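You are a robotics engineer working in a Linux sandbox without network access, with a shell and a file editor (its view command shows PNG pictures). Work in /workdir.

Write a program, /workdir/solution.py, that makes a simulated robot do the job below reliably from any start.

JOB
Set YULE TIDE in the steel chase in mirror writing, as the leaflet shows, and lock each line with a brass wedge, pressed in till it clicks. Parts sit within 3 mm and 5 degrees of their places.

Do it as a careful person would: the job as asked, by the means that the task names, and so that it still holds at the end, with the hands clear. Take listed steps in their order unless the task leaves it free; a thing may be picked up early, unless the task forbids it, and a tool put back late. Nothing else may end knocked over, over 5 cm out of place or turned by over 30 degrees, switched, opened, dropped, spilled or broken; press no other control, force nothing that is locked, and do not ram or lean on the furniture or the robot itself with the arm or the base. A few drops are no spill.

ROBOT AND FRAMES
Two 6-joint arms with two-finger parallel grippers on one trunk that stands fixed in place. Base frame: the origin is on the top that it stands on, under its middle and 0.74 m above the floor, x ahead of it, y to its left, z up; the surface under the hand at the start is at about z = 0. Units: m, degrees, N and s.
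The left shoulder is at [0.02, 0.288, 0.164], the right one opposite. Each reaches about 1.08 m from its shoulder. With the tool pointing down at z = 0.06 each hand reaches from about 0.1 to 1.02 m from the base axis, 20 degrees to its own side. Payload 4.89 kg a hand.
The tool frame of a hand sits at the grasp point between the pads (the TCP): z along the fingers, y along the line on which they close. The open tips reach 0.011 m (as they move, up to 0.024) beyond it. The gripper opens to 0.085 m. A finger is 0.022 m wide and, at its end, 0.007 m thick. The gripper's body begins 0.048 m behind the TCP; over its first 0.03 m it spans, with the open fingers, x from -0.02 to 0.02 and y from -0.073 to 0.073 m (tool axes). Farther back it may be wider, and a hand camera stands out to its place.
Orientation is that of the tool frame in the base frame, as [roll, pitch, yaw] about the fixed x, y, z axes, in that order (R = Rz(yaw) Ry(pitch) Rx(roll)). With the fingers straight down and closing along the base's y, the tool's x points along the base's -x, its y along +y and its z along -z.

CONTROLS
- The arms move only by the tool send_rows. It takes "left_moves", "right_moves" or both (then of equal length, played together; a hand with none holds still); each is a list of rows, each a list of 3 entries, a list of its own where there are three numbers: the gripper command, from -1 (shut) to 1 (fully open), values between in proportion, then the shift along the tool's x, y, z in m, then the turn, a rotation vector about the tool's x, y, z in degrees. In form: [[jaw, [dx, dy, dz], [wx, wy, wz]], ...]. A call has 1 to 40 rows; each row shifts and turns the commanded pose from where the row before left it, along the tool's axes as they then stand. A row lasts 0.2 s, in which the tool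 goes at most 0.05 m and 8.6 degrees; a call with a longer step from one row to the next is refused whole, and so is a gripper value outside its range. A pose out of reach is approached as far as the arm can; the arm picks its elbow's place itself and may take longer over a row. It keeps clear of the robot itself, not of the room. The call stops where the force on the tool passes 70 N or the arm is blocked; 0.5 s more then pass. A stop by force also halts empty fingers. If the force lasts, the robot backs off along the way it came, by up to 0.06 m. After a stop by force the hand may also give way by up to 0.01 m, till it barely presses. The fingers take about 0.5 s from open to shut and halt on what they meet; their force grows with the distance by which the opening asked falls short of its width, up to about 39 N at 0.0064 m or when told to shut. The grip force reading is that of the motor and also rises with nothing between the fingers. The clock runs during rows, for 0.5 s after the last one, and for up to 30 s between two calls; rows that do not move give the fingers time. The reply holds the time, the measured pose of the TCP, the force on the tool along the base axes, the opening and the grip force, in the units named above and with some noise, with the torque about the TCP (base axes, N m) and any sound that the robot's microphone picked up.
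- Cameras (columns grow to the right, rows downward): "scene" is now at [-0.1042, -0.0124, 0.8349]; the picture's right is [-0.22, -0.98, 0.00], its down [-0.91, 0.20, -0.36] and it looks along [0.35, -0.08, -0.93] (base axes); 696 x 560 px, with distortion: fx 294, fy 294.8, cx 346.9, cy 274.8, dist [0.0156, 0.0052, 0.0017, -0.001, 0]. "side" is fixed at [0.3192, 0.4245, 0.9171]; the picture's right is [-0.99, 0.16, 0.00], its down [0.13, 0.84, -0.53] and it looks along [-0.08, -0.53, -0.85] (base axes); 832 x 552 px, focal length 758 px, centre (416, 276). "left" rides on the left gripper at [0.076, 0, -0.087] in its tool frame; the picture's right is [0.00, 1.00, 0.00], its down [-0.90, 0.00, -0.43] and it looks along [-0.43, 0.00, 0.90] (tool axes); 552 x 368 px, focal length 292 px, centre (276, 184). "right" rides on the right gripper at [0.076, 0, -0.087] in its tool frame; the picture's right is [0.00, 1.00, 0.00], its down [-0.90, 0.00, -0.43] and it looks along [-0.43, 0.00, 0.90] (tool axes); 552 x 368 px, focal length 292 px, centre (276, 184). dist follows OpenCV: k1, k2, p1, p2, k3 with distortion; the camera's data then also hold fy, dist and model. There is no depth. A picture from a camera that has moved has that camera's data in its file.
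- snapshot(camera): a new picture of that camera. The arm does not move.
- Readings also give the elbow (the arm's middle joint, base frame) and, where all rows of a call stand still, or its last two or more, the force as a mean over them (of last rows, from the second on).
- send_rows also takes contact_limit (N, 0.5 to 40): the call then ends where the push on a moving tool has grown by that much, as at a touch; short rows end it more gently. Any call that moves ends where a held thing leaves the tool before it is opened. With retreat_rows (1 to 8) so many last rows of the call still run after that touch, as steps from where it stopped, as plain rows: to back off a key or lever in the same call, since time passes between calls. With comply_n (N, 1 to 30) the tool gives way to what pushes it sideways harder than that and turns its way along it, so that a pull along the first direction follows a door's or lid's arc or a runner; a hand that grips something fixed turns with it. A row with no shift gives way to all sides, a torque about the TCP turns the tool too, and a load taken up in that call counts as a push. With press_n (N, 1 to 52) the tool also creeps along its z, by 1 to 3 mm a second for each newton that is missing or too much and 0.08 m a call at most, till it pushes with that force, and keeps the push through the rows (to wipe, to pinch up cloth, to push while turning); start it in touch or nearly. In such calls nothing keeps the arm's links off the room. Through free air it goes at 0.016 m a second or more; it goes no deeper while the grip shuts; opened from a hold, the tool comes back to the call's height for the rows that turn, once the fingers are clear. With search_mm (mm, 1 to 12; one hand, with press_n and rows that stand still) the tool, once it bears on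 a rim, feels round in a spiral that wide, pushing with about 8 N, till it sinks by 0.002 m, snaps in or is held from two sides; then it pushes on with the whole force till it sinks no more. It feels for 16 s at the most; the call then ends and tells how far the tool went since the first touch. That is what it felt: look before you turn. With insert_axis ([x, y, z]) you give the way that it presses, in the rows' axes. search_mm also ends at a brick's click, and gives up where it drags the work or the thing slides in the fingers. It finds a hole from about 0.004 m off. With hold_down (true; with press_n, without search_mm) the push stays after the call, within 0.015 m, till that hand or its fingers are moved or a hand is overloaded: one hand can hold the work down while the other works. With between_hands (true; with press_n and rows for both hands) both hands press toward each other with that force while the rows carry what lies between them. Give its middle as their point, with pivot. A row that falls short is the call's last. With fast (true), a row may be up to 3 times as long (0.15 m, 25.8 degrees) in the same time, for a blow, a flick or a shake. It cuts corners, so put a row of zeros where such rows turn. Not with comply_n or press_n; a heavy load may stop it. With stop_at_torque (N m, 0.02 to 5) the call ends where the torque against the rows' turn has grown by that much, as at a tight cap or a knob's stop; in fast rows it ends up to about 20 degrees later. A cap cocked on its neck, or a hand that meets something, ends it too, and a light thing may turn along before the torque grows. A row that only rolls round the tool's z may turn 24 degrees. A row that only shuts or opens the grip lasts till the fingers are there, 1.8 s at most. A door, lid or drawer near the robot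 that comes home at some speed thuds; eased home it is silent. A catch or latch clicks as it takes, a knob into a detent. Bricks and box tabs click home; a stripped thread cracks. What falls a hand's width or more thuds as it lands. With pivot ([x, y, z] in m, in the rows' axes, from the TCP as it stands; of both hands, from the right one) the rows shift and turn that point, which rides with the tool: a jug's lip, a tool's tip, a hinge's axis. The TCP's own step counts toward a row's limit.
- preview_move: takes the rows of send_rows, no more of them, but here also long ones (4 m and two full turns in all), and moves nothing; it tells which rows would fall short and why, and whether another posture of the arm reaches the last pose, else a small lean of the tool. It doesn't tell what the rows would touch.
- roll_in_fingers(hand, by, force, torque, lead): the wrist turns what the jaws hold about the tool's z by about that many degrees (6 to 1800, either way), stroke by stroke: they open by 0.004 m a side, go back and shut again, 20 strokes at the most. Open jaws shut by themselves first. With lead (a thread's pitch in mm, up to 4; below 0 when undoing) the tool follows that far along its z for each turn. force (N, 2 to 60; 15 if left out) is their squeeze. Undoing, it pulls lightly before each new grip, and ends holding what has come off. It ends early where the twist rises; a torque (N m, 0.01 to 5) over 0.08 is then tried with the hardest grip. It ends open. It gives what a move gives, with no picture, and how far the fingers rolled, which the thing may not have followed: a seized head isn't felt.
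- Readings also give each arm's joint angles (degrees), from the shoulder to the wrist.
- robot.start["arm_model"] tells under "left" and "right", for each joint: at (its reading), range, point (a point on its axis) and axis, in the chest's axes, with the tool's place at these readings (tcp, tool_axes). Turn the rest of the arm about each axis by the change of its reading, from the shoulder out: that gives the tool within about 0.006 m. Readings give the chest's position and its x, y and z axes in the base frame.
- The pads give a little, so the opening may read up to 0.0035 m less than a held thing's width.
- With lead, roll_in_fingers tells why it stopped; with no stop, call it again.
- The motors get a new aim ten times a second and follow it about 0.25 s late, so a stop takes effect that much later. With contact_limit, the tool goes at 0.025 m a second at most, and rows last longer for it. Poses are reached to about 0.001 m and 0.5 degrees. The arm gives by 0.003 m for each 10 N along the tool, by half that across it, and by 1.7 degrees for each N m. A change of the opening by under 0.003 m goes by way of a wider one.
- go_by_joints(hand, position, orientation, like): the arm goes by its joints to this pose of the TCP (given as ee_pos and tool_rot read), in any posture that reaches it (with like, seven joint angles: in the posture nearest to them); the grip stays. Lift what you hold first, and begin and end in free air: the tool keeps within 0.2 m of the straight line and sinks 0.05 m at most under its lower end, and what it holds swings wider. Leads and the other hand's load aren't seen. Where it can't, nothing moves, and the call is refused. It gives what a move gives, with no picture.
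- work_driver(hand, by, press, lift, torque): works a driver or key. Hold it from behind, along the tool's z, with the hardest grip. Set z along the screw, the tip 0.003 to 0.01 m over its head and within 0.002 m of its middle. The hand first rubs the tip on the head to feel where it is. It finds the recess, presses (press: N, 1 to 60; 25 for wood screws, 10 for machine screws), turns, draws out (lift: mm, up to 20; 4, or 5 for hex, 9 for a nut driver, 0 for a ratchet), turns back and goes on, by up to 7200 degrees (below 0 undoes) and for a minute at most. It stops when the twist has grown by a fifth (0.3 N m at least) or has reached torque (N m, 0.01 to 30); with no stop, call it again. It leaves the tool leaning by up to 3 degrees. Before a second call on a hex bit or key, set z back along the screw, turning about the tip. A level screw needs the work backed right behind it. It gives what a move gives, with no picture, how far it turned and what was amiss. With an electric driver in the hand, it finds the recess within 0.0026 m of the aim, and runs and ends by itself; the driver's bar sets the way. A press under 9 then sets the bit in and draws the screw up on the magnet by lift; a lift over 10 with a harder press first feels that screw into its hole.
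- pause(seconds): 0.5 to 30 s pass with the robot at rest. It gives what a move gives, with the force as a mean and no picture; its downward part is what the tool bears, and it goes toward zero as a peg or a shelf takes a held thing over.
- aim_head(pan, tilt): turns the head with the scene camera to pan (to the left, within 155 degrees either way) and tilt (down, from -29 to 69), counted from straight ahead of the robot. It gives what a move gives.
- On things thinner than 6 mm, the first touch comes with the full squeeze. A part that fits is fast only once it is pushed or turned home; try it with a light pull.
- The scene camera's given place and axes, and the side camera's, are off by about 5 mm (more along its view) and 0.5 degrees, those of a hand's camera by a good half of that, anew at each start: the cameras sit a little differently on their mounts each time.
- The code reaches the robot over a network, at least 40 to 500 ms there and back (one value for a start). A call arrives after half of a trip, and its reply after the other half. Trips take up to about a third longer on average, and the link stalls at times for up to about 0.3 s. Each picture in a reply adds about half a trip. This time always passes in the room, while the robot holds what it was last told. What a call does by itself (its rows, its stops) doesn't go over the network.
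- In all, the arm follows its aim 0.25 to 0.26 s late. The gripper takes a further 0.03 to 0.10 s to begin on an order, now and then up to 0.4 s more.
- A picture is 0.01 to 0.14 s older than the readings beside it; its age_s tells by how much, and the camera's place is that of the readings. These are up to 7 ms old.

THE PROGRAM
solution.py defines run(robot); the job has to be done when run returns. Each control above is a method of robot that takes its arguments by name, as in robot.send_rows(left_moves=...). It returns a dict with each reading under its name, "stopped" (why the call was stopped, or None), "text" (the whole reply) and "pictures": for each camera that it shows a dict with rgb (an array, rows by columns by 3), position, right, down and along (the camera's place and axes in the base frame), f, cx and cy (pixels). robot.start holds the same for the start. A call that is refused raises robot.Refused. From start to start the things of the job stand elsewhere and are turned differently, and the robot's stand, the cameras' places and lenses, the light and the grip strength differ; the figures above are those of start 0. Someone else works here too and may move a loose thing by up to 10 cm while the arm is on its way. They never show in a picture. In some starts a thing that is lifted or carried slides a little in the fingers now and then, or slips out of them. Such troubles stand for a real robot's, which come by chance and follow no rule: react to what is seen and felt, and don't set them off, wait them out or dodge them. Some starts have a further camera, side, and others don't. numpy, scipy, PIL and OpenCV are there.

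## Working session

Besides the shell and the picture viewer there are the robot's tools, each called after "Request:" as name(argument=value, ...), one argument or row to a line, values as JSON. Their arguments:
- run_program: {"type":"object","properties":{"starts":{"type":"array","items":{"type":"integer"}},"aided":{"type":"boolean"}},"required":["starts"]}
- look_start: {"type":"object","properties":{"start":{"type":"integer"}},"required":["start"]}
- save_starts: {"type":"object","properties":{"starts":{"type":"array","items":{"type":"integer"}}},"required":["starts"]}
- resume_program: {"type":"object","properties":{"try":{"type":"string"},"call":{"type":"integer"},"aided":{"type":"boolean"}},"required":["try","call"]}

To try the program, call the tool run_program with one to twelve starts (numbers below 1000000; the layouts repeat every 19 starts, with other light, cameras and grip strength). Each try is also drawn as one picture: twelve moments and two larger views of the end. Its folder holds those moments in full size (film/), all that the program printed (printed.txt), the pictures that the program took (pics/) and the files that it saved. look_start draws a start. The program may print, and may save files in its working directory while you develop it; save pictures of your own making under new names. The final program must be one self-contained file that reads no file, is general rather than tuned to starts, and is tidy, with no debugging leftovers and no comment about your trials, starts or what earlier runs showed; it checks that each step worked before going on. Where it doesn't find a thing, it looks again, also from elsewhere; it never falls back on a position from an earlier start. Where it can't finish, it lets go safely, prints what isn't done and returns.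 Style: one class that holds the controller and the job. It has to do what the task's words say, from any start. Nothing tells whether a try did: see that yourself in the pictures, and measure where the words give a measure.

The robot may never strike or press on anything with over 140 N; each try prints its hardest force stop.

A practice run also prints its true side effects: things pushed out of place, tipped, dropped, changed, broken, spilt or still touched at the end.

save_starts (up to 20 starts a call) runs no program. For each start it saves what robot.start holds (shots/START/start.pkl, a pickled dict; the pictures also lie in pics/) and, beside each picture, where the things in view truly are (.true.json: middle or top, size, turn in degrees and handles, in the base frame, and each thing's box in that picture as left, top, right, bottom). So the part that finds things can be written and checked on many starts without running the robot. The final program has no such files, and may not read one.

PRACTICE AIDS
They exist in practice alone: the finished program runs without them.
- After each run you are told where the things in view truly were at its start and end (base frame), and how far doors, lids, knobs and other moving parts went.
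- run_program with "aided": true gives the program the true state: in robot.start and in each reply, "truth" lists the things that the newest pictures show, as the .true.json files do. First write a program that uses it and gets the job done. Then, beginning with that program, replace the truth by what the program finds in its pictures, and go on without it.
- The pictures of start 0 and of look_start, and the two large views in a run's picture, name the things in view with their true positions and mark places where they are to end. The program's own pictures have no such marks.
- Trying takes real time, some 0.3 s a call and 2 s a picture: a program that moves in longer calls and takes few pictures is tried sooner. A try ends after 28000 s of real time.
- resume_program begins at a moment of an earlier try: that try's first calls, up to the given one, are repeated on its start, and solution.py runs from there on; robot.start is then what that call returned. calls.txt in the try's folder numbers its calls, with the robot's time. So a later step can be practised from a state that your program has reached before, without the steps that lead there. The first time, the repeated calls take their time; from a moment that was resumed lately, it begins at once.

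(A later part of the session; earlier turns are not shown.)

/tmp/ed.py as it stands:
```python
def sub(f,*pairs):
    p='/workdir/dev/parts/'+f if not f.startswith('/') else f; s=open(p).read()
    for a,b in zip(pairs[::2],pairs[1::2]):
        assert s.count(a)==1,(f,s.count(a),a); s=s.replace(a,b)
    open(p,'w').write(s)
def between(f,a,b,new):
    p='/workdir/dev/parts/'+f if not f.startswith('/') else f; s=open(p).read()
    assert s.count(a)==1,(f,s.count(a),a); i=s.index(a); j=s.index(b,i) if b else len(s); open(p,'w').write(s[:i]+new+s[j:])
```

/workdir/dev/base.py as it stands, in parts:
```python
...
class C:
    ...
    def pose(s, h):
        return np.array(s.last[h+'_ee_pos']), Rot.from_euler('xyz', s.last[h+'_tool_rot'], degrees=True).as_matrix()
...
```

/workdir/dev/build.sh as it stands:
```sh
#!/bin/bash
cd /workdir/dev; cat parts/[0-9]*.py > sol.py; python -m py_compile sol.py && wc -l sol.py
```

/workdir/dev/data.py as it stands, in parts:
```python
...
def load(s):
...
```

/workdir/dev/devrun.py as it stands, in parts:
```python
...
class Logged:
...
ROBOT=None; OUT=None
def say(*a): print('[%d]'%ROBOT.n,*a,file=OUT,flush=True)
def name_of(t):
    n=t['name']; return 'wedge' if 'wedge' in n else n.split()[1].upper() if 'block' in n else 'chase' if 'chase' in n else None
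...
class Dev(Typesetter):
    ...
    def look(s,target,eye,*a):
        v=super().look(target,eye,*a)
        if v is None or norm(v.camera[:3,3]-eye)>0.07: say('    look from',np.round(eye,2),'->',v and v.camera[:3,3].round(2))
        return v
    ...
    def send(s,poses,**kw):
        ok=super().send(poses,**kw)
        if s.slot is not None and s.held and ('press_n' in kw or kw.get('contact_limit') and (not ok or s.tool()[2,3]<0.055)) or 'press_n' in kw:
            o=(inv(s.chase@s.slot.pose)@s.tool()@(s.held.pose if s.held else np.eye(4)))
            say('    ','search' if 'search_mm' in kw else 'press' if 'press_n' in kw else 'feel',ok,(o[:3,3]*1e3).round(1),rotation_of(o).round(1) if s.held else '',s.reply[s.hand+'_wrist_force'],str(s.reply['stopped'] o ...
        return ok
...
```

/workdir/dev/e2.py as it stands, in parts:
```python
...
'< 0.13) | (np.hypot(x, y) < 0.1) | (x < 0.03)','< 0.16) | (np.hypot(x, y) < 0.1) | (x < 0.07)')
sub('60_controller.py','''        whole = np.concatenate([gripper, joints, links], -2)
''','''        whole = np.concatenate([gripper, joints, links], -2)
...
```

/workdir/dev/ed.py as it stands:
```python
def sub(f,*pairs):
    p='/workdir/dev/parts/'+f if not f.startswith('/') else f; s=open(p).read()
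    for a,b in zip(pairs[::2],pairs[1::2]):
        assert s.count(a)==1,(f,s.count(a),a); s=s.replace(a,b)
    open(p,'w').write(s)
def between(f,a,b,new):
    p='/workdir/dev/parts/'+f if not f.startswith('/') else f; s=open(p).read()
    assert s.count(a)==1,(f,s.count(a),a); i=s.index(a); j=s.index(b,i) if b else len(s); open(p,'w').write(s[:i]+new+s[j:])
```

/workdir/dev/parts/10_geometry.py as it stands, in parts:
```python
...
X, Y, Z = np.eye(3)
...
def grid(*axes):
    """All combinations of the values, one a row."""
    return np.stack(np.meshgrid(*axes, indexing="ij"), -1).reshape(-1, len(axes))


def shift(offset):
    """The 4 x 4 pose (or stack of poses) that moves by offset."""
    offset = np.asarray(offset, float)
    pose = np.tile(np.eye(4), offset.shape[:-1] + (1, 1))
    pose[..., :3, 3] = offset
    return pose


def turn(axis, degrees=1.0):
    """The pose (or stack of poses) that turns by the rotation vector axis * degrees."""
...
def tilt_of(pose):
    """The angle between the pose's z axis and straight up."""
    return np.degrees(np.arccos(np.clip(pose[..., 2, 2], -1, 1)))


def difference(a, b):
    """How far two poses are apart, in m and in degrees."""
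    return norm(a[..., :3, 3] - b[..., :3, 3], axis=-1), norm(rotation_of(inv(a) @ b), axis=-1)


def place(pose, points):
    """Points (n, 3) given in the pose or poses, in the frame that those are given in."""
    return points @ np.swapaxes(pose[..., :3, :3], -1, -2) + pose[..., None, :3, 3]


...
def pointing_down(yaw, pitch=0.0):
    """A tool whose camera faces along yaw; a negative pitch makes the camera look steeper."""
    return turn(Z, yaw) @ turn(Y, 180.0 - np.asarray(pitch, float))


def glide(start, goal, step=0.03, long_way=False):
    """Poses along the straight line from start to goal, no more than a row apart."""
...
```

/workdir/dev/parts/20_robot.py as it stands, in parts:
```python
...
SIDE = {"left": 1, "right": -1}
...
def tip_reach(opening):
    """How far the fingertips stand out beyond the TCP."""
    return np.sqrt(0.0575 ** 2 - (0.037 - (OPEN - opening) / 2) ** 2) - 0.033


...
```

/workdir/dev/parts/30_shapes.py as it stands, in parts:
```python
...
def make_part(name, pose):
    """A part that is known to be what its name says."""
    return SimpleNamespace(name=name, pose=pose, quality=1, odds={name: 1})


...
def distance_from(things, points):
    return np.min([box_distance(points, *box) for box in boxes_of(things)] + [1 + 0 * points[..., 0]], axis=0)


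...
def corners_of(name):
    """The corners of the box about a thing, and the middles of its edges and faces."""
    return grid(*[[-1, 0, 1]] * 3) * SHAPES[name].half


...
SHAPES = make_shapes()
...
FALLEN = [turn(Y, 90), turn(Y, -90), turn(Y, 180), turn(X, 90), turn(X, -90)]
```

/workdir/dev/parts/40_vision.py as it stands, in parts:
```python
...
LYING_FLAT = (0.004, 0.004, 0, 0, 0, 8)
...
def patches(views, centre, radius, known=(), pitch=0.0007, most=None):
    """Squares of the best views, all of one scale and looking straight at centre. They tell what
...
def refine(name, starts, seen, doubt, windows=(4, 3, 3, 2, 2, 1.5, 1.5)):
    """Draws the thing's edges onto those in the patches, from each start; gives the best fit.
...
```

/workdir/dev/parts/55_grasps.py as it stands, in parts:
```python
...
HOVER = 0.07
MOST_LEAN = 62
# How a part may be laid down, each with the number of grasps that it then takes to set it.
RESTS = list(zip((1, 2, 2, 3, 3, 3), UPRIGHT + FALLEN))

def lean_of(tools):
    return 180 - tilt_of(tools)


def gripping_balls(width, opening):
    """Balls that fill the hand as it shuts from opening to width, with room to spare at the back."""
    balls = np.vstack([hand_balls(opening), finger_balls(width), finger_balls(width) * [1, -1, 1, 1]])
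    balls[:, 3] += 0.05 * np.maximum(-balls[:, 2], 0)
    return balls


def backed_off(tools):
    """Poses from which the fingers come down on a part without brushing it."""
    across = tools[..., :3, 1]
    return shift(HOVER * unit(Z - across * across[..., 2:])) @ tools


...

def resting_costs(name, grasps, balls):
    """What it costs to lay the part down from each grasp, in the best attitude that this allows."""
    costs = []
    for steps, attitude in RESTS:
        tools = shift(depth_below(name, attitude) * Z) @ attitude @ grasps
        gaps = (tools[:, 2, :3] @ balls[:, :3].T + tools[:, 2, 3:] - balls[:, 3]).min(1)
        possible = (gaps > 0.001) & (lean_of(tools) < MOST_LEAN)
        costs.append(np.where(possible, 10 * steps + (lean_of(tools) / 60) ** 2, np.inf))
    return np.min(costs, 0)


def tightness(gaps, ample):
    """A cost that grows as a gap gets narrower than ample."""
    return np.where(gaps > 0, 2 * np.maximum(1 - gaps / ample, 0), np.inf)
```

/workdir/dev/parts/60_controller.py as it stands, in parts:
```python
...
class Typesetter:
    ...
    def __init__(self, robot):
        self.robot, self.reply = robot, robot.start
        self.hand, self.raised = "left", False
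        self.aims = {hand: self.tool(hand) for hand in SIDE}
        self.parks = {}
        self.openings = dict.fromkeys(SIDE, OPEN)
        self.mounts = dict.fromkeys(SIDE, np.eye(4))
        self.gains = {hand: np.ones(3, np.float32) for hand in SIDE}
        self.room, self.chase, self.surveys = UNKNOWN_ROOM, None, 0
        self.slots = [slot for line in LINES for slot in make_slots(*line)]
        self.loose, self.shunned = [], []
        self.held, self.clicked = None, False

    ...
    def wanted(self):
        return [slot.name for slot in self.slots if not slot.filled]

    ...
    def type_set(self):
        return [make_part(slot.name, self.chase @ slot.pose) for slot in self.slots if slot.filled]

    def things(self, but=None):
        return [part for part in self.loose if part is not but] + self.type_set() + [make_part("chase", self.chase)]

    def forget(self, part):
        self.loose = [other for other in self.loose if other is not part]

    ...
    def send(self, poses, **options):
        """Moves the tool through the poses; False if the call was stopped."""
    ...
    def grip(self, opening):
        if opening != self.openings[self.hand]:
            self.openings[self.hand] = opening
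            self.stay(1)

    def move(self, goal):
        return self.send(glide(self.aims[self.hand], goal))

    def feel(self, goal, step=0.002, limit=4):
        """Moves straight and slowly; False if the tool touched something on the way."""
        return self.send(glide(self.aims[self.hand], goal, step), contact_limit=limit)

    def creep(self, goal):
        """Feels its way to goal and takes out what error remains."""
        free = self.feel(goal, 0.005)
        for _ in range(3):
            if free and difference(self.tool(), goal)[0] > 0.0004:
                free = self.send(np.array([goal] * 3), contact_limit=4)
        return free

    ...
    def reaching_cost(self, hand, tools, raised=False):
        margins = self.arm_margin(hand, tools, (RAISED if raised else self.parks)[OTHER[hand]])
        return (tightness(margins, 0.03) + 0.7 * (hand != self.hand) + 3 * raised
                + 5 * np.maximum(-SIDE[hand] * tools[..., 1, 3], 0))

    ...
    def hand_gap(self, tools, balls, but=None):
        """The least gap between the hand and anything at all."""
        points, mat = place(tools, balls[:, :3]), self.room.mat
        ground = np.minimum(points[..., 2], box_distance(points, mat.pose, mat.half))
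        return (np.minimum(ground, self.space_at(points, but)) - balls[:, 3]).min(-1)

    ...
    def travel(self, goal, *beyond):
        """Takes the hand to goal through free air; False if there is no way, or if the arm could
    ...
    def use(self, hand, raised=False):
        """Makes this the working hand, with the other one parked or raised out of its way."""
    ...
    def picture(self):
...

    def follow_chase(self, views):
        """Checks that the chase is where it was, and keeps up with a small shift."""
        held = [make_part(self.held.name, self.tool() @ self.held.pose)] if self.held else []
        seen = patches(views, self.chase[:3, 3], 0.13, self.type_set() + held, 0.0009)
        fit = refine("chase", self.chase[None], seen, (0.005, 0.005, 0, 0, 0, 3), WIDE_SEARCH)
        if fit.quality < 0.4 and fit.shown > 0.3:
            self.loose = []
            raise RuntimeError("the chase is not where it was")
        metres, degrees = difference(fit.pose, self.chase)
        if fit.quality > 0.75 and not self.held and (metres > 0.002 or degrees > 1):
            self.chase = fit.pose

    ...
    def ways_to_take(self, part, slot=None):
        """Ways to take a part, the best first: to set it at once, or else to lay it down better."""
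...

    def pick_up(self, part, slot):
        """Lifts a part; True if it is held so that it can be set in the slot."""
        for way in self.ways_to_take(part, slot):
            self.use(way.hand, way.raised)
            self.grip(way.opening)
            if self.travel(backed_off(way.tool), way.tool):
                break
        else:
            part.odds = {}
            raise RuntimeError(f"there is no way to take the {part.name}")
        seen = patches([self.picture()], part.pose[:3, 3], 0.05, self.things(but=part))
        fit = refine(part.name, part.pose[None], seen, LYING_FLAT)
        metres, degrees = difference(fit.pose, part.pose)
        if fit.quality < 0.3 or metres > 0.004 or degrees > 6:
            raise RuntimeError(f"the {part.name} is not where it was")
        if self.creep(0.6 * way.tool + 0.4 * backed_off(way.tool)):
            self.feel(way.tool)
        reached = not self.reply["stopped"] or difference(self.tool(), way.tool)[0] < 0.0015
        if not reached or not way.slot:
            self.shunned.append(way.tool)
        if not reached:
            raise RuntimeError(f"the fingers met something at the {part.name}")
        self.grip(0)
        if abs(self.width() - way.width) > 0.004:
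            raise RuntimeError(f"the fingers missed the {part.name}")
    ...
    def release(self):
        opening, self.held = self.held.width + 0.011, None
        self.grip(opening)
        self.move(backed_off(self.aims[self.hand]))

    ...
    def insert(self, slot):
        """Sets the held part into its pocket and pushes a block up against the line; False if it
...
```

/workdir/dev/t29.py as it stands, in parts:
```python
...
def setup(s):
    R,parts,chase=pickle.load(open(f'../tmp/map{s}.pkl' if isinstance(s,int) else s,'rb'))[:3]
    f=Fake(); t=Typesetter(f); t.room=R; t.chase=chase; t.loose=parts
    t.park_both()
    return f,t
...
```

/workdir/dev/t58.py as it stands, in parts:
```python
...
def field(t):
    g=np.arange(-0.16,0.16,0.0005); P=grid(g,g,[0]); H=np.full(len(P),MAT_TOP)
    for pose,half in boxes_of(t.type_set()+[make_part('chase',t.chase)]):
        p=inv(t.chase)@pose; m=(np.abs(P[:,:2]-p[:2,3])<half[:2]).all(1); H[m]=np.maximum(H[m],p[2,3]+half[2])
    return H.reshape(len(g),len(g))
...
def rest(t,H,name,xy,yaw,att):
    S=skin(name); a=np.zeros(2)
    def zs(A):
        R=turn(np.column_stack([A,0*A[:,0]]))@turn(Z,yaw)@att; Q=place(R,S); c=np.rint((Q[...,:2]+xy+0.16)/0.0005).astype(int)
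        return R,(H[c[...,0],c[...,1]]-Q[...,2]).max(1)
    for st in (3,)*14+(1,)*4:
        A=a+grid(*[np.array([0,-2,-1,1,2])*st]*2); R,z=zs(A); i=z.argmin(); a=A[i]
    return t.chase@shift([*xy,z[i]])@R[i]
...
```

```bash
cd /workdir/dev; cat > e6.py <<'E'
from ed import *
f='60_controller.py'
sub(f,'        self.parks = {}\n','        self.parks = dict(self.aims)\n',
'''        """Lifts a part; True if it is held so that it can be set in the slot."""
''','''        """Lifts a part, or else drags it clear; True if it is held so that it can be set in the slot."""
''',
'''        else:
            part.odds = {}
            raise RuntimeError(f"there is no way to take the {part.name}")
        seen = patches([self.picture()], part.pose[:3, 3], 0.05, self.things(but=part))
        fit = refine(part.name, part.pose[None], seen, LYING_FLAT)
        metres, degrees = difference(fit.pose, part.pose)
        if fit.quality < 0.3 or metres > 0.004 or degrees > 6:
            raise RuntimeError(f"the {part.name} is not where it was")
''','''        else:
            self.drag(part, slot)
            return False
        self.confirm(part)
''',
'''    def follow_chase(self, views):
''','''    def confirm(self, part):
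        """Checks that the part under the hand still lies where it was seen."""
        seen = patches([self.picture()], part.pose[:3, 3], 0.05, self.things(but=part))
        fit = refine(part.name, part.pose[None], seen, LYING_FLAT)
        metres, degrees = difference(fit.pose, part.pose)
        if fit.quality < 0.3 or metres > 0.004 or degrees > 6:
            raise RuntimeError(f"the {part.name} is not where it was")

    def follow_chase(self, views):
''',
'''    def pick_up(self, part, slot):
''','''    def ways_to_drag(self, part, slot):
        """Hands, tool poses on top of a part, and level shifts that take it to where it can be taken."""
        body = np.pad(corners_of(part.name), ((0, 0), (0, 1)))
        tools = touching_poses(part)
        for length, yaw in product(DRAGS, range(0, 360, 30)):
            path = shift(np.linspace(0 * X, length * (self.chase @ turn(Z, yaw))[:3, 0], 6))
            gaps = self.hand_gap(path @ part.pose, body, part)
            if gaps.min() < min(gaps[0], 0) - 0.001:
                continue
            stations = path[:, None] @ tools
            costs = (tightness(self.hand_gap(stations, gripping_balls(0, 0), part).min(0), 0.005)
                     + (lean_of(tools) / 15) ** 2)
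            stations = np.concatenate([stations[::5], backed_off(stations[::5])])
            ways = [(cost, hand, tool) for hand in SIDE
                    for cost, tool in zip(costs + self.reaching_cost(hand, stations).max(0), tools) if cost < np.inf]
            if ways and self.can_take(part, path[-2] @ part.pose, slot):
                for _, hand, tool in sorted(ways, key=lambda way: way[0])[:3]:
                    yield hand, tool, path[-1]

    def can_take(self, part, pose, slot):
        """Whether there would be a way to take the part if it lay in this pose."""
        part.pose, actual = pose, part.pose
        possible = any(self.ways_to_take(part, slot))
        part.pose = actual
        return possible

    def drag(self, part, slot):
        """Draws a part that the fingers cannot get round into the open, with their tips on its top."""
        for hand, tool, stroke in self.ways_to_drag(part, slot):
            self.use(hand)
            self.grip(0)
            if self.travel(backed_off(tool), tool, stroke @ tool):
                break
        else:
            part.odds = {}
            raise RuntimeError(f"there is no way to take the {part.name}")
        self.confirm(part)
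        if not self.creep(shift(0.012 * Z) @ tool) or self.feel(shift(-0.005 * Z) @ tool, 0.001, 3):
            raise RuntimeError(f"the fingertips missed the top of the {part.name}")
        self.send(glide(self.aims[self.hand], stroke @ self.aims[self.hand], 0.0025), press_n=4)
        part.pose = stroke @ part.pose
        self.move(backed_off(self.aims[self.hand]))

    def pick_up(self, part, slot):
''')
sub('55_grasps.py','MOST_LEAN = 62\n','MOST_LEAN = 62\nDRAGS = (0.02, 0.04, 0.08)   # how far a part may be drawn along\n',
'''def resting_costs(''','''def touching_poses(part):
    """Tool poses in which the shut fingertips bear on the top of a part, near its middle."""
    up = np.abs(part.pose[2, :3])
    top = part.pose[:3, 3] + Z * SHAPES[part.name].half[up.argmax()] / up.max()
    options = grid(np.arange(0, 360, 15), (0, -20, 20), (0, -0.005, 0.005))
    yaw, pitch, aside = options.T
    tips = shift(top + np.outer(np.abs(np.sin(np.radians(pitch))) * 0.011, Z)) @ pointing_down(yaw, pitch)
    return tips @ shift(np.outer(aside, X) - tip_reach(0) * Z)


def resting_costs(''')
E
python e6.py && ./build.sh && cat > t60.py <<'E'
from t58 import *
f,t=setup('../runs/023_start142/room1.pkl'); keep=[p for p in t.loose if p.name in 'VFPD']
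for s in t.slots[:6]: s.filled=True
H=field(t)
for dy,dx,yaw in product((0,-0.003,0.004),(0.232,0.240),(-14,0,8)):
    xy=place(inv(t.chase),np.array([[dx,-0.059+dy,0]]))[0,:2]
    part=make_part('I',rest(t,H,'I',xy,yaw,FALLEN[0])); t.loose=keep+[part]; t0=time.time()
    if any(t.ways_to_take(part,t.slots[6])): print(dy,dx,yaw,'can take'); continue
    W=list(islice(t.ways_to_drag(part,t.slots[6]),1))
    print(dy,dx,yaw,part.pose[:3,3],[(h,place(T,tip_reach(0)*Z[None])[0].round(4),T[:3,0].round(2),s[:2,3]) for h,T,s in W],'%.0f s'%(time.time()-t0))
E
python t60.py; sed -n 12,40p t56.py
```

```text
1548 sol.py
0 0.232 -14 [ 0.232  -0.059   0.0247] [('left', array([ 0.232 , -0.054 ,  0.0319]), array([ 0.,  1., -0.]), array([-0.  ,  0.02]))] 4 s
0 0.232 0 [ 0.232  -0.059   0.0245] [('left', array([ 0.232 , -0.054 ,  0.0318]), array([ 0.,  1., -0.]), array([-0.  ,  0.02]))] 5 s
0 0.232 8 [ 0.232  -0.059   0.0245] [('left', array([ 0.232 , -0.054 ,  0.0317]), array([ 0.,  1., -0.]), array([-0.  ,  0.02]))] 5 s
0 0.24 -14 [ 0.24   -0.059   0.0248] [('left', array([ 0.24 , -0.054,  0.032]), array([ 0.,  1., -0.]), array([0.01  , 0.0173]))] 4 s
0 0.24 0 [ 0.24   -0.059   0.0245] [('left', array([ 0.24  , -0.054 ,  0.0318]), array([ 0.,  1., -0.]), array([0.01  , 0.0173]))] 4 s
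0 0.24 8 [ 0.24   -0.059   0.0245] [('left', array([ 0.24  , -0.054 ,  0.0317]), array([ 0.,  1., -0.]), array([0.01  , 0.0173]))] 4 s
-0.003 0.232 -14 can take
-0.003 0.232 0 [ 0.232  -0.062   0.0245] [('left', array([ 0.232 , -0.057 ,  0.0318]), array([ 0.,  1., -0.]), array([-0.  ,  0.02]))] 4 s
-0.003 0.232 8 [ 0.232  -0.062   0.0245] [('left', array([ 0.232 , -0.057 ,  0.0317]), array([ 0.,  1., -0.]), array([-0.  ,  0.02]))] 4 s
-0.003 0.24 -14 can take
-0.003 0.24 0 [ 0.24   -0.062   0.0245] [('left', array([ 0.24  , -0.057 ,  0.0318]), array([ 0.,  1., -0.]), array([0.01  , 0.0173]))] 4 s
-0.003 0.24 8 [ 0.24   -0.062   0.0245] [('left', array([ 0.24  , -0.057 ,  0.0317]), array([ 0.,  1., -0.]), array([0.01  , 0.0173]))] 5 s
0.004 0.232 -14 can take
0.004 0.232 0 [ 0.232  -0.055   0.0243] [('left', array([ 0.232 , -0.05  ,  0.0315]), array([ 0.,  1., -0.]), array([-0.  ,  0.02]))] 5 s
0.004 0.232 8 [ 0.232  -0.055   0.0245] [('left', array([ 0.232 , -0.05  ,  0.0317]), array([ 0.,  1., -0.]), array([-0.  ,  0.02]))] 4 s
0.004 0.24 -14 [ 0.24   -0.055   0.0248] [('left', array([ 0.24 , -0.05 ,  0.032]), array([ 0.,  1., -0.]), array([0.01  , 0.0173]))] 4 s
0.004 0.24 0 [ 0.24   -0.055   0.0245] [('left', array([ 0.24  , -0.05  ,  0.0318]), array([ 0.,  1., -0.]), array([0.01  , 0.0173]))] 4 s
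0.004 0.24 8 [ 0.24   -0.055   0.0245] [('left', array([ 0.24  , -0.05  ,  0.0317]), array([ 0.,  1., -0.]), array([0.01  , 0.0173]))] 4 s
        e=box_distance(p,t.room.mat.pose,t.room.mat.half+Z); pose=shift(p+Z*(depth_below(name,att)+(MAT_TOP if e<0.02 else 0)))@turn(Z,rng.uniform(0,360))@att
        if t.space_at(place(pose,corners_of(name))).min()<0.004: continue
        part=make_part(name,pose); t.loose=[part]; slot=[q for q in t.slots if q.name==name][0]
        w=next(t.ways_to_take(part,slot),None); res.append((part,w)); t.loose=[]
    im=show_map(t.room,[],s)
    for p,w in res:
        q=place(p.pose,corners_of(p.name)); q=np.int32(np.round((q[:,1::-1]-[MAP_Y[0],MAP_X[0]])/CELL*2+0.5)); q=np.int32([len(MAP_Y)*2-1-60,len(MAP_X)*2-1-40]-q)
        cv2.polylines(im,[cv2.convexHull(q)],True,((255,0,0) if tilt_of(p.pose)<45 else (255,0,255)) if w is None else (0,170,0) if w.cost<10 else (150,150,150),2 if w is None else 1)
    cv2.imwrite(f'../tmp/cov{s}.png',im[...,::-1]); print(s,c.round(2),'no way',sum(w is None for p,w in res),'of',len(res),'%.0f s'%(time.time()-t0)); pickle.dump([p for p,w in res if w is None],open(f'../tmp/noway{s}.pkl','wb'))
```

```bash
cd /workdir/dev; cat > e7.py <<'E'
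from ed import *
f='60_controller.py'
between(f,'    def ways_to_drag(self','''        self.confirm(part)
        if not self.creep(shift(0.012''','''    def ways_to_drag(self, part, slot):
        """Ways (hand, tool pose, stroke) to draw a part the least distance to where it can be taken."""
        body, tools = np.pad(corners_of(part.name), ((0, 0), (0, 1))), touching_poses(part)
        for length, yaw in product(DRAGS, range(0, 360, 30)):
            path = shift(np.linspace(0 * X, length * (self.chase @ turn(Z, yaw))[:3, 0], 6))
            gaps = self.hand_gap(path @ part.pose, body)
            if gaps.min() < min(gaps[0], 0) - 0.001:
                continue
            stations = path[:, None] @ tools
            costs = tightness(self.hand_gap(stations, gripping_balls(0, 0)).min(0), 0.005) + (lean_of(tools) / 15) ** 2
            ends = np.concatenate([stations[[0, -1]], backed_off(stations[[0, -1]])])
            ways = [(cost, hand, tool) for hand in SIDE
                    for cost, tool in zip(costs + self.reaching_cost(hand, ends).max(0), tools) if cost < np.inf]
            if ways and any(self.ways_to_take(make_part(part.name, path[-2] @ part.pose), slot)):
                return [(hand, tool, path[-1]) for _, hand, tool in sorted(ways, key=lambda way: way[0])[:12]]
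        return []

    def drag(self, part, slot):
        """Draws a part that the fingers cannot get round into the open, with their tips on its top."""
        self.forget(part)
        ways = self.ways_to_drag(part, slot)
        self.loose.insert(0, part)
        for hand, tool, stroke in ways:
            self.use(hand)
            self.grip(0)
            if self.travel(backed_off(tool), tool, stroke @ tool):
                break
        else:
            part.odds = {}
            raise RuntimeError(f"there is no way to take the {part.name}")
''')
E
python e7.py && ./build.sh && cat > t61.py <<'E'
from t29 import *
for s in sys.argv[1:]:
    f,t=setup(glob.glob(f'../runs/02[1-3]_start{s}/room1.pkl')[-1]); t.loose=[]
    for part in pickle.load(open(f'../tmp/noway{s}.pkl','rb')):
        t0=time.time(); W=t.ways_to_drag(part,[q for q in t.slots if q.name==part.name][0])
        print(s,part.name,'t%.0f'%tilt_of(part.pose),part.pose[:3,3].round(3),'rel',(part.pose[:2,3]-t.chase[:2,3]).round(2),[(h,'lean%.0f'%lean_of(T),st[:2,3].round(3)) for h,T,st in W[:1]],'%.0f s'%(time.time()-t0),flush=True)
E
( (python t56.py 142 150 151; python t61.py 142 150 151) > ../tmp/a.txt 2>&1 & (python t56.py 137 143 153; python t61.py 137 143 153) > ../tmp/b.txt 2>&1; wait); cat ../tmp/a.txt ../tmp/b.txt
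```

```text
1542 sol.py
142 [ 0.27 -0.05  0.  ] no way 0 of 120 120 s
150 [ 0.27 -0.05  0.  ] no way 0 of 120 113 s
151 [ 0.27 -0.1   0.  ] no way 0 of 120 121 s
137 [0.22 0.   0.  ] no way 0 of 120 116 s
143 [0.32 0.01 0.  ] no way 0 of 120 98 s
153 [0.32 0.1  0.  ] no way 0 of 120 115 s
```

```bash
cd /workdir/dev; cat > e8.py <<'E'
from ed import *
between('55_grasps.py','    options = grid(np.arange(0, 360, 15), (0, -20, 20)','def resting_costs','''    yaw, aside = grid(np.arange(0, 360, 15), (0, -0.005, 0.005)).T
    return shift(top) @ pointing_down(yaw) @ shift(np.outer(aside, X) - tip_reach(0) * Z)


''')
sub('60_controller.py',''', 0.005) + (lean_of(tools) / 15) ** 2
''',''', 0.005)
''')
E
python e8.py && ./build.sh && python t60.py | head -4 && cat > drops.py <<'E'
"""dev only: lets parts fall in the chase on purpose, to practise getting them out"""
import devrun
from devrun import *
class Drops(Dev):
    def drag(s,part,slot):
        say('DRAG',part.name,part.pose[:3,3]); super().drag(part,slot); say('  dragged to',part.pose[:3,3])
    def insert(s,slot):
        if not slot.drops: return super().insert(slot)
        kind=slot.drops.pop(0); r=s.rng
        for _ in range(60):
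            if kind in'aA': pose=s.chase@shift([-r.uniform(0.008,0.015),r.choice([-1,1])*r.uniform(0.002,0.006),r.uniform(0.012,0.022)])@slot.pose@turn(Z,r.uniform(-12,12))@turn(Y,r.choice([-1,1])*60)
            else: pose=s.chase@shift([r.normal(-0.008,0.02),r.normal(0,0.02),r.uniform(0.05,0.08)])@slot.pose@turn(Z,r.normal(0,25))@turn(Y,r.normal(0,10))
            tool=pose@inv(s.held.pose)
            if s.hand_gap(tool,gripping_balls(s.held.width,s.held.width+0.011))>0.001 and s.reaching_cost(s.hand,tool,s.raised)<99 and s.travel(backed_off(tool),tool): break
        else: say('no drop'); return super().insert(slot)
        s.feel(tool,0.005); s.release(); say('DROPPED',slot.name,kind)
        c=s.chase[:3,3]; s.look(c,c+0.25*Z)
        T=[t for t in devrun.ROBOT.truth if name_of(t)==slot.name and distance_from(s.type_set()+s.loose,np.array(t['centre']))>0]
        t=min(T,key=lambda t:norm(t['centre']-pose[:3,3]),default=None)
        if t: say('  lies at',(place(inv(s.chase@slot.pose),np.array([t['centre']]))[0]*1e3).round(),'tilt',t['tilt'],'yaw',t['yaw'])
        if kind.isupper() or not t: s.loose=[]
        else: s.loose.insert(0,make_part(slot.name,shift(t['centre']+r.normal(0,0.002,3))@turn(Z,r.uniform(0,360))))
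        raise RuntimeError('let fall on purpose')
def run(robot,plan):
    sol.MOST_SETBACKS=sum(map(len,plan.values()))+5; sol.MOST_SURVEYS=6
    R=devrun.ROBOT=Logged(robot); devrun.OUT=open('trace.txt','w'); t=Drops(R); t0=time.time()
    t.rng=np.random.default_rng(zlib.crc32(robot.start['pictures']['left']['rgb'].tobytes()))
    for i,d in plan.items(): t.slots[i].drops=list(d)
    t.slots=[t.slots[i] for i in plan]
    try: t.run()
    except Exception: print(traceback.format_exc()[-1200:])
    print('calls',R.n,'clock',t.reply['clock'],'real %.0f cpu %.0f'%(time.time()-t0,time.process_time()))
E
cat > ../solution.py <<'E'
import sys
sys.path.insert(0,'/workdir/dev')
import drops
def run(robot): drops.run(robot,{5:'',6:'aaaA'})
E
```

```text
1540 sol.py
0 0.232 -14 [ 0.232  -0.059   0.0247] [] 4 s
0 0.232 0 [ 0.232  -0.059   0.0245] [] 4 s
0 0.232 8 [ 0.232  -0.059   0.0245] [] 4 s
0 0.24 -14 [ 0.24   -0.059   0.0248] [] 4 s
```

Request:
run_program(
  starts=[218,219],
  aided=true,
)

```text
start 218: the program ran to its end; ended at 327 s after 246 calls; force stops 0; side effects: none; picture: runs/027_start218/film.png
truly, at the start (base frame, m): letter y block middle [0.434, -0.028, 0.021], turned 16.0 degrees; letter u block middle [0.41, -0.14, 0.021], turned -134.0 degrees; letter l block middle [0.153, -0.016, 0.018], turned -110.0 degrees; letter e block middle [0.415, -0.195, 0.021], turned -95.0 degrees; letter t block middle [0.142, -0.174, 0.012], turned -21.0 degrees; letter i block middle [0.151, 0.213, 0.012], turned 13.0 degrees; letter d block middle [0.432, 0.12, 0.021], turned 85.0 degrees; letter e block middle [0.167, 0.122, 0.021], turned -167.0 degrees; brass wedge middle [0.159, -0.267, 0.017], turned -60.0 degrees; brass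 wedge middle [0.309, -0.352, 0.008], turned 90.0 degrees; blue t-shirt middle [0.409, -0.46, 0.038]; grey shirt tray middle [0.405, -0.466, 0.025], turned -90.0 degrees; letter v block middle [0.4, -0.275, 0.021], turned -85.0 degrees; type leaflet middle [0.578, -0.033, 0.133], turned -90.0 degrees; letter f block middle [0.32, -0.195, 0.021], turned -87.0 degrees; type project board middle [0.315, -0.045, 0.005], turned -90.0 degrees
truly, at the end (base frame, m): letter y block middle [0.434, -0.028, 0.021], turned 16.0 degrees; letter u block middle [0.41, -0.14, 0.021], turned -134.0 degrees; letter l block middle [0.153, -0.016, 0.018], turned -110.0 degrees; letter e block middle [0.415, -0.195, 0.021], turned -95.0 degrees; letter t block middle [0.236, -0.091, 0.024], turned -90.0 degrees; letter i block middle [0.236, -0.069, 0.024], turned -90.0 degrees; letter d block middle [0.432, 0.12, 0.021], turned 85.0 degrees; letter e block middle [0.167, 0.122, 0.021], turned -167.0 degrees; brass wedge middle [0.159, -0.267, 0.017], turned -60.0 degrees; brass wedge middle [0.309, -0.352, 0.008], turned 90.0 degrees; blue t-shirt middle [0.409, -0.46, 0.038]; red t-shirt middle [0.4, 0.379, 0.039]; grey shirt tray middle [0.405, -0.466, 0.025], turned -90.0 degrees; white shirt tray middle [0.405, 0.375, 0.025], turned -90.0 degrees; letter v block middle [0.4, -0.275, 0.021], turned -85.0 degrees; letter f block middle [0.32, -0.195, 0.021], turned -87.0 degrees
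Both lines are set and locked.
calls 246 clock 326.9 real 160 cpu 13

start 219: the program ran to its end; ended at 351 s after 249 calls; force stops 0; side effects: ty i1 is still touched; picture: runs/027_start219/film.png
truly, at the start (base frame, m): letter y block middle [0.202, 0.142, 0.017], turned -34.0 degrees; letter u block middle [0.237, -0.254, 0.021], turned 111.0 degrees; letter l block middle [0.453, 0.15, 0.021], turned 19.0 degrees; letter e block middle [0.314, -0.2, 0.021], turned 163.0 degrees; letter t block middle [0.184, -0.019, 0.012], turned 50.0 degrees; letter i block middle [0.445, 0.254, 0.021], turned 156.0 degrees; letter d block middle [0.334, 0.256, 0.021], turned 177.0 degrees; letter e block middle [0.365, 0.193, 0.021], turned 92.0 degrees; brass wedge middle [0.488, -0.015, 0.019], turned -160.0 degrees; brass wedge middle [0.16, -0.304, 0.01], turned 89.0 degrees; red t-shirt middle [0.45, 0.429, 0.039]; type leaflet middle [0.625, 0.005, 0.133], turned -90.0 degrees; white shirt tray middle [0.455, 0.425, 0.025], turned -90.0 degrees; letter v block middle [0.45, -0.225, 0.021], turned -85.0 degrees; letter f block middle [0.37, -0.145, 0.021], turned -87.0 degrees; type project board middle [0.365, 0.005, 0.005], turned -90.0 degrees
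truly, at the end (base frame, m): letter y block middle [0.202, 0.142, 0.017], turned -34.0 degrees; letter u block middle [0.237, -0.254, 0.021], turned 111.0 degrees; letter l block middle [0.453, 0.15, 0.021], turned 19.0 degrees; letter e block middle [0.314, -0.2, 0.021], turned 164.0 degrees; letter t block middle [0.286, -0.041, 0.024], turned -90.0 degrees; letter i block middle [0.297, -0.002, 0.029], turned 160.0 degrees; letter d block middle [0.334, 0.256, 0.021], turned 177.0 degrees; letter e block middle [0.365, 0.193, 0.021], turned 92.0 degrees; brass wedge middle [0.488, -0.015, 0.019], turned -160.0 degrees; brass wedge middle [0.16, -0.304, 0.01], turned 89.0 degrees; steel type chase middle [0.32, 0.005, 0.016], turned -90.0 degrees; type project board middle [0.365, 0.005, 0.005], turned -90.0 degrees; letter p block middle [0.28, 0.155, 0.021], turned -96.0 degrees; letter f block middle [0.37, -0.145, 0.021], turned -87.0 degrees; letter v block middle [0.45, -0.225, 0.021], turned -85.0 degrees; blue t-shirt middle [0.459, -0.41, 0.038]
Setback: let fall on purpose.
workdir/dev/sol.py", line 1528, in run
    setbacks += not self.attempt(self.step)
                    ~~~~~~~~~~~~^^^^^^^^^^^
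  File "/workdir/dev/sol.py", line 1518, in attempt
    action()
    ~~~~~~^^
  File "/workdir/dev/devrun.py", line 100, in step
    try: super().step()
         ~~~~~~~~~~~~^^
  File "/workdir/dev/sol.py", line 1487, in step
    elif self.pick_up(part, slot):
         ~~~~~~~~~~~~^^^^^^^^^^^^
  File "/workdir/dev/sol.py", line 1339, in pick_up
    self.drag(part, slot)
    ~~~~~~~~~^^^^^^^^^^^^
  File "/workdir/dev/drops.py", line 6, in drag
    say('DRAG',part.name,part.pose[:3,3]); super().drag(part,slot); say('  dragged to',part.pose[:3,3])
                                           ~~~~~~~~~~~~^^^^^^^^^^^
  File "/workdir/dev/sol.py", line 1327, in drag
    self.send(glide(self.aims[self.hand], stroke @ self.aims[self.hand], 0.0025), press_n=4)
    ~~~~~~~~~^^^^^^^^^^^^^^^^^^^^^^^^^^^^^^^^^^^^^^^^^^^^^^^^^^^^^^^^^^^^^^^^^^^^^^^^^^^^^^^
  File "/workdir/dev/devrun.py", line 85, in send
    o=(inv(s.chase@s.slot.pose)@s.tool()@(s.held.pose if s.held else np.eye(4)))
                   ^^^^^^^^^^^
AttributeError: 'NoneType' object has no attribute 'pose'

calls 249 clock 351.0 real 177 cpu 19
```

```bash
cd /workdir; cp dev/sol_023.py solution.py; for d in runs/027*; do echo "== $d"; cut -c1-200 $d/trace.txt; done
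```

```text
== runs/027_start218
[83]     look from [0.6  0.42 0.37] -> [0.55 0.38 0.41]
[139] SURVEY 1 cpu 11 chase [ 0.2691 -0.0451] -89.94 V(399,-275 t0 q0.96) U(409,-140 t0 q0.86) D(431,121 t0 q0.80) P(229,106 t0 q0.86) Y(433,-28 t0 q0.87) F(319,-195 t0 q0.90) E(414,-195 t0 q0.83) T(1
[147]   identify 2 T t0 q0.84 sure [ 0.141 -0.175  0.012] {} | true T t0 err [-0.8 -0.7 -0.5] dyaw 0.0
[147]   way T right c3.1 SET lean0 ax1 sp14
[152]     confirm T q0.85 d [-0.5  0.1  0. ] [ 0.   0.  -0.1] 
[158] INSERT T right clock 212
[162]     follow_chase chase q1.09 d [-0.   0.4  0. ] [ 0.   0.  -0.1] 
[168]      feel False [-8.4  0.5  8.7] [-0.2  0.  -0.1] [0.0, 0.1, -0.1] 
[169]      press True [-8.3  0.5  0.3] [-0.2  0.  -0.1] [0.3, 0.4, 0.4] 
[172]      feel False [-0.2  0.8  3.6] [-0.2  0.  -0.1] [0.9, -0.6, 0.3] 
[181]     follow_chase chase q0.99 d [ 0.2 -0.7  0. ] [0.  0.  0.1] 
[190]   identify 2 I t0 q0.68 sure [0.15  0.213 0.012] {} | true I t0 err [-1.4 -0.  -0.5] dyaw 0.7
[190]   way I right^ c5.7 SET lean0 ax1 sp14
[202]     confirm I q0.60 d [ 0.2 -0.7  0. ] [0.  0.  0.2] 
[209] no drop
[209] INSERT I right clock 280
[213]     SLID I [-1.9 -0.  -0.7] tilt 0 vs 0 yaw -90.0
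[213]     follow_chase chase q0.97 d [ 0.4 -0.6  0. ] [ 0.   0.  -0.1] 
[220]      feel False [-8.2  0.8  9. ] [-0.2 -0.2  0. ] [-0.3, 0.2, -0.2] 
[221]      press True [-8.1  0.7  5.6] [-0.2 -0.2  0. ] [0.1, 0.2, -0.4] 
[223]      feel False [-8.1  0.6  0. ] [-0.1 -0.2  0. ] [-1.0, -0.6, 1.2] 
[225]      feel False [-1.2  0.4  2.8] [-0.1  0.1  0.1] [0.6, 0.4, -0.1] 
[238]     follow_chase chase q1.09 d [ 0.9 -1.5  0. ] [ 0.   0.  -0.1] 
[238]     is_seated I q0.63 d [ 2.  -1.4  0. ] [0. 0. 0.] 
[242]     follow_chase chase q1.08 d [ 0.7 -1.2  0. ] [ 0.   0.  -0.1] 
[242]     is_seated T q0.82 d [ 1.3 -1.6  0. ] [ 0.   0.  -0.3] 
[242]     is_seated I q0.59 d [ 1.9 -1.   0. ] [0.  0.  0.2] 
== runs/027_start219
[40]     look from [ 0.65 -0.46  0.37] -> None
[44]     look from [ 0.45 -0.53  0.37] -> None
[80]     look from [0.65 0.48 0.37] -> None
[84]     look from [0.45 0.55 0.37] -> None
[139] SURVEY 1 cpu 10 chase [0.3206 0.0044] -89.85 D(334,255 t0 q0.79) V(451,-225 t0 q0.80) E(365,192 t0 q0.77) P(280,154 t0 q0.76) F(371,-145 t0 q0.76) T(185,-20 t0 q0.74) U(239,-254 t0 q0.69) L(453,
[147]   identify 2 T t0 q0.82 sure [ 0.186 -0.02   0.012] {} | true T t0 err [ 1.9 -1.1 -0.5] dyaw 0.6
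[147]   way T right c1.0 SET lean0 ax1 sp14
[152]     confirm T q0.75 d [0.3 0.7 0. ] [ 0.  0. -0.] 
[159] INSERT T right clock 208
[163]     follow_chase chase q1.03 d [-1.   0.9  0. ] [ 0.   0.  -0.1] 
[172]      feel False [-7.4 -0.4  0. ] [0.1 0.1 0.1] [0.1, 0.2, 0.9] 
[174]      feel False [-0.8 -0.4  2.8] [0.1 0.1 0.1] [0.1, 0.7, 0.2] 
[183]     follow_chase chase q0.98 d [ 0.2 -0.4  0. ] [0. 0. 0.] 
[192]   identify 2 I t0 q0.88 sure [0.445 0.253 0.02 ] {} | true I t0 err [-0.3 -0.6 -0.5] dyaw 0.5
[192]   way I left c0.3 SET lean0 ax1 sp14
[197]     confirm I q0.70 d [0.2 0.6 0. ] [0.  0.  0.4] 
[207] DROPPED I a
[212]   lies at [-9.  1.  1.] tilt 89 yaw -180.0
[212] SETBACK let fall on purpose
[220]   identify 2 I t86 q0.77 sure [ 0.287 -0.01   0.024] {} | true I t89 err [ 0.3 -0.4 -0.3] dyaw -10.7
[228]   identify 3 I t85 q0.79 sure [ 0.287 -0.01   0.023] {} | true I t89 err [ 0.4  0.  -0.7] dyaw -14.4
[232]   identify 4 I t87 q0.81 sure [ 0.288 -0.01   0.023] {} | true I t89 err [ 0.7  0.1 -1. ] dyaw -9.2
[238]   identify 5 I t86 q0.81 sure [ 0.288 -0.01   0.023] {} | true I t89 err [ 0.5  0.2 -0.9] dyaw -9.1
[238] DRAG I [ 0.2875 -0.0098  0.0231]
[243]     confirm I q0.82 d [-0.  -0.4  0.7] [-0.1  0.   0. ] 
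```

```bash
cd /workdir/dev; cat > e9.py <<'E'
from ed import *
sub('/workdir/dev/devrun.py',"""or 'press_n' in kw:
            o=""","""or 'press_n' in kw and s.slot is not None:
            o=""")
sub('/workdir/dev/drops.py',"r.choice([-1,1])*60)","r.choice([-1,1])*r.uniform(38,60))",
"""        say('DRAG',part.name,part.pose[:3,3]); super().drag(part,slot); say('  dragged to',part.pose[:3,3])
""","""        say('DRAG',part.name,part.pose[:3,3],'y',part.pose[:3,1].round(2),'z',part.pose[:3,2].round(2)); s.dragging=True
        try: super().drag(part,slot)
        finally: s.dragging=False
        say('  dragged to',part.pose[:3,3])
    dragging=False
    def send(s,poses,**kw):
        ok=super().send(poses,**kw)
        if s.dragging and kw and s.tool()[2,3]<0.065:
            s.robot.snapshot(camera=s.hand); tip=place(s.tool(),tip_reach(0)*Z[None])[0]
            t=min([t for t in devrun.ROBOT.truth if name_of(t) in s.wanted()],key=lambda t:norm(t['centre']-tip),default=None)
            say('     drag',kw,ok,'tip',tip,'x',s.tool()[:2,0].round(2),s.reply[s.hand+'_wrist_force'],t and (t['centre'],t['tilt'],t['yaw']),str(s.reply['stopped'] or '')[:60])
        return ok
""")
E
python e9.py; cat > ../solution.py <<'E'
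import sys
sys.path.insert(0,'/workdir/dev')
import drops
def run(robot): drops.run(robot,{5:'',6:'aaaA'})
E
```

```text
(no output)
```

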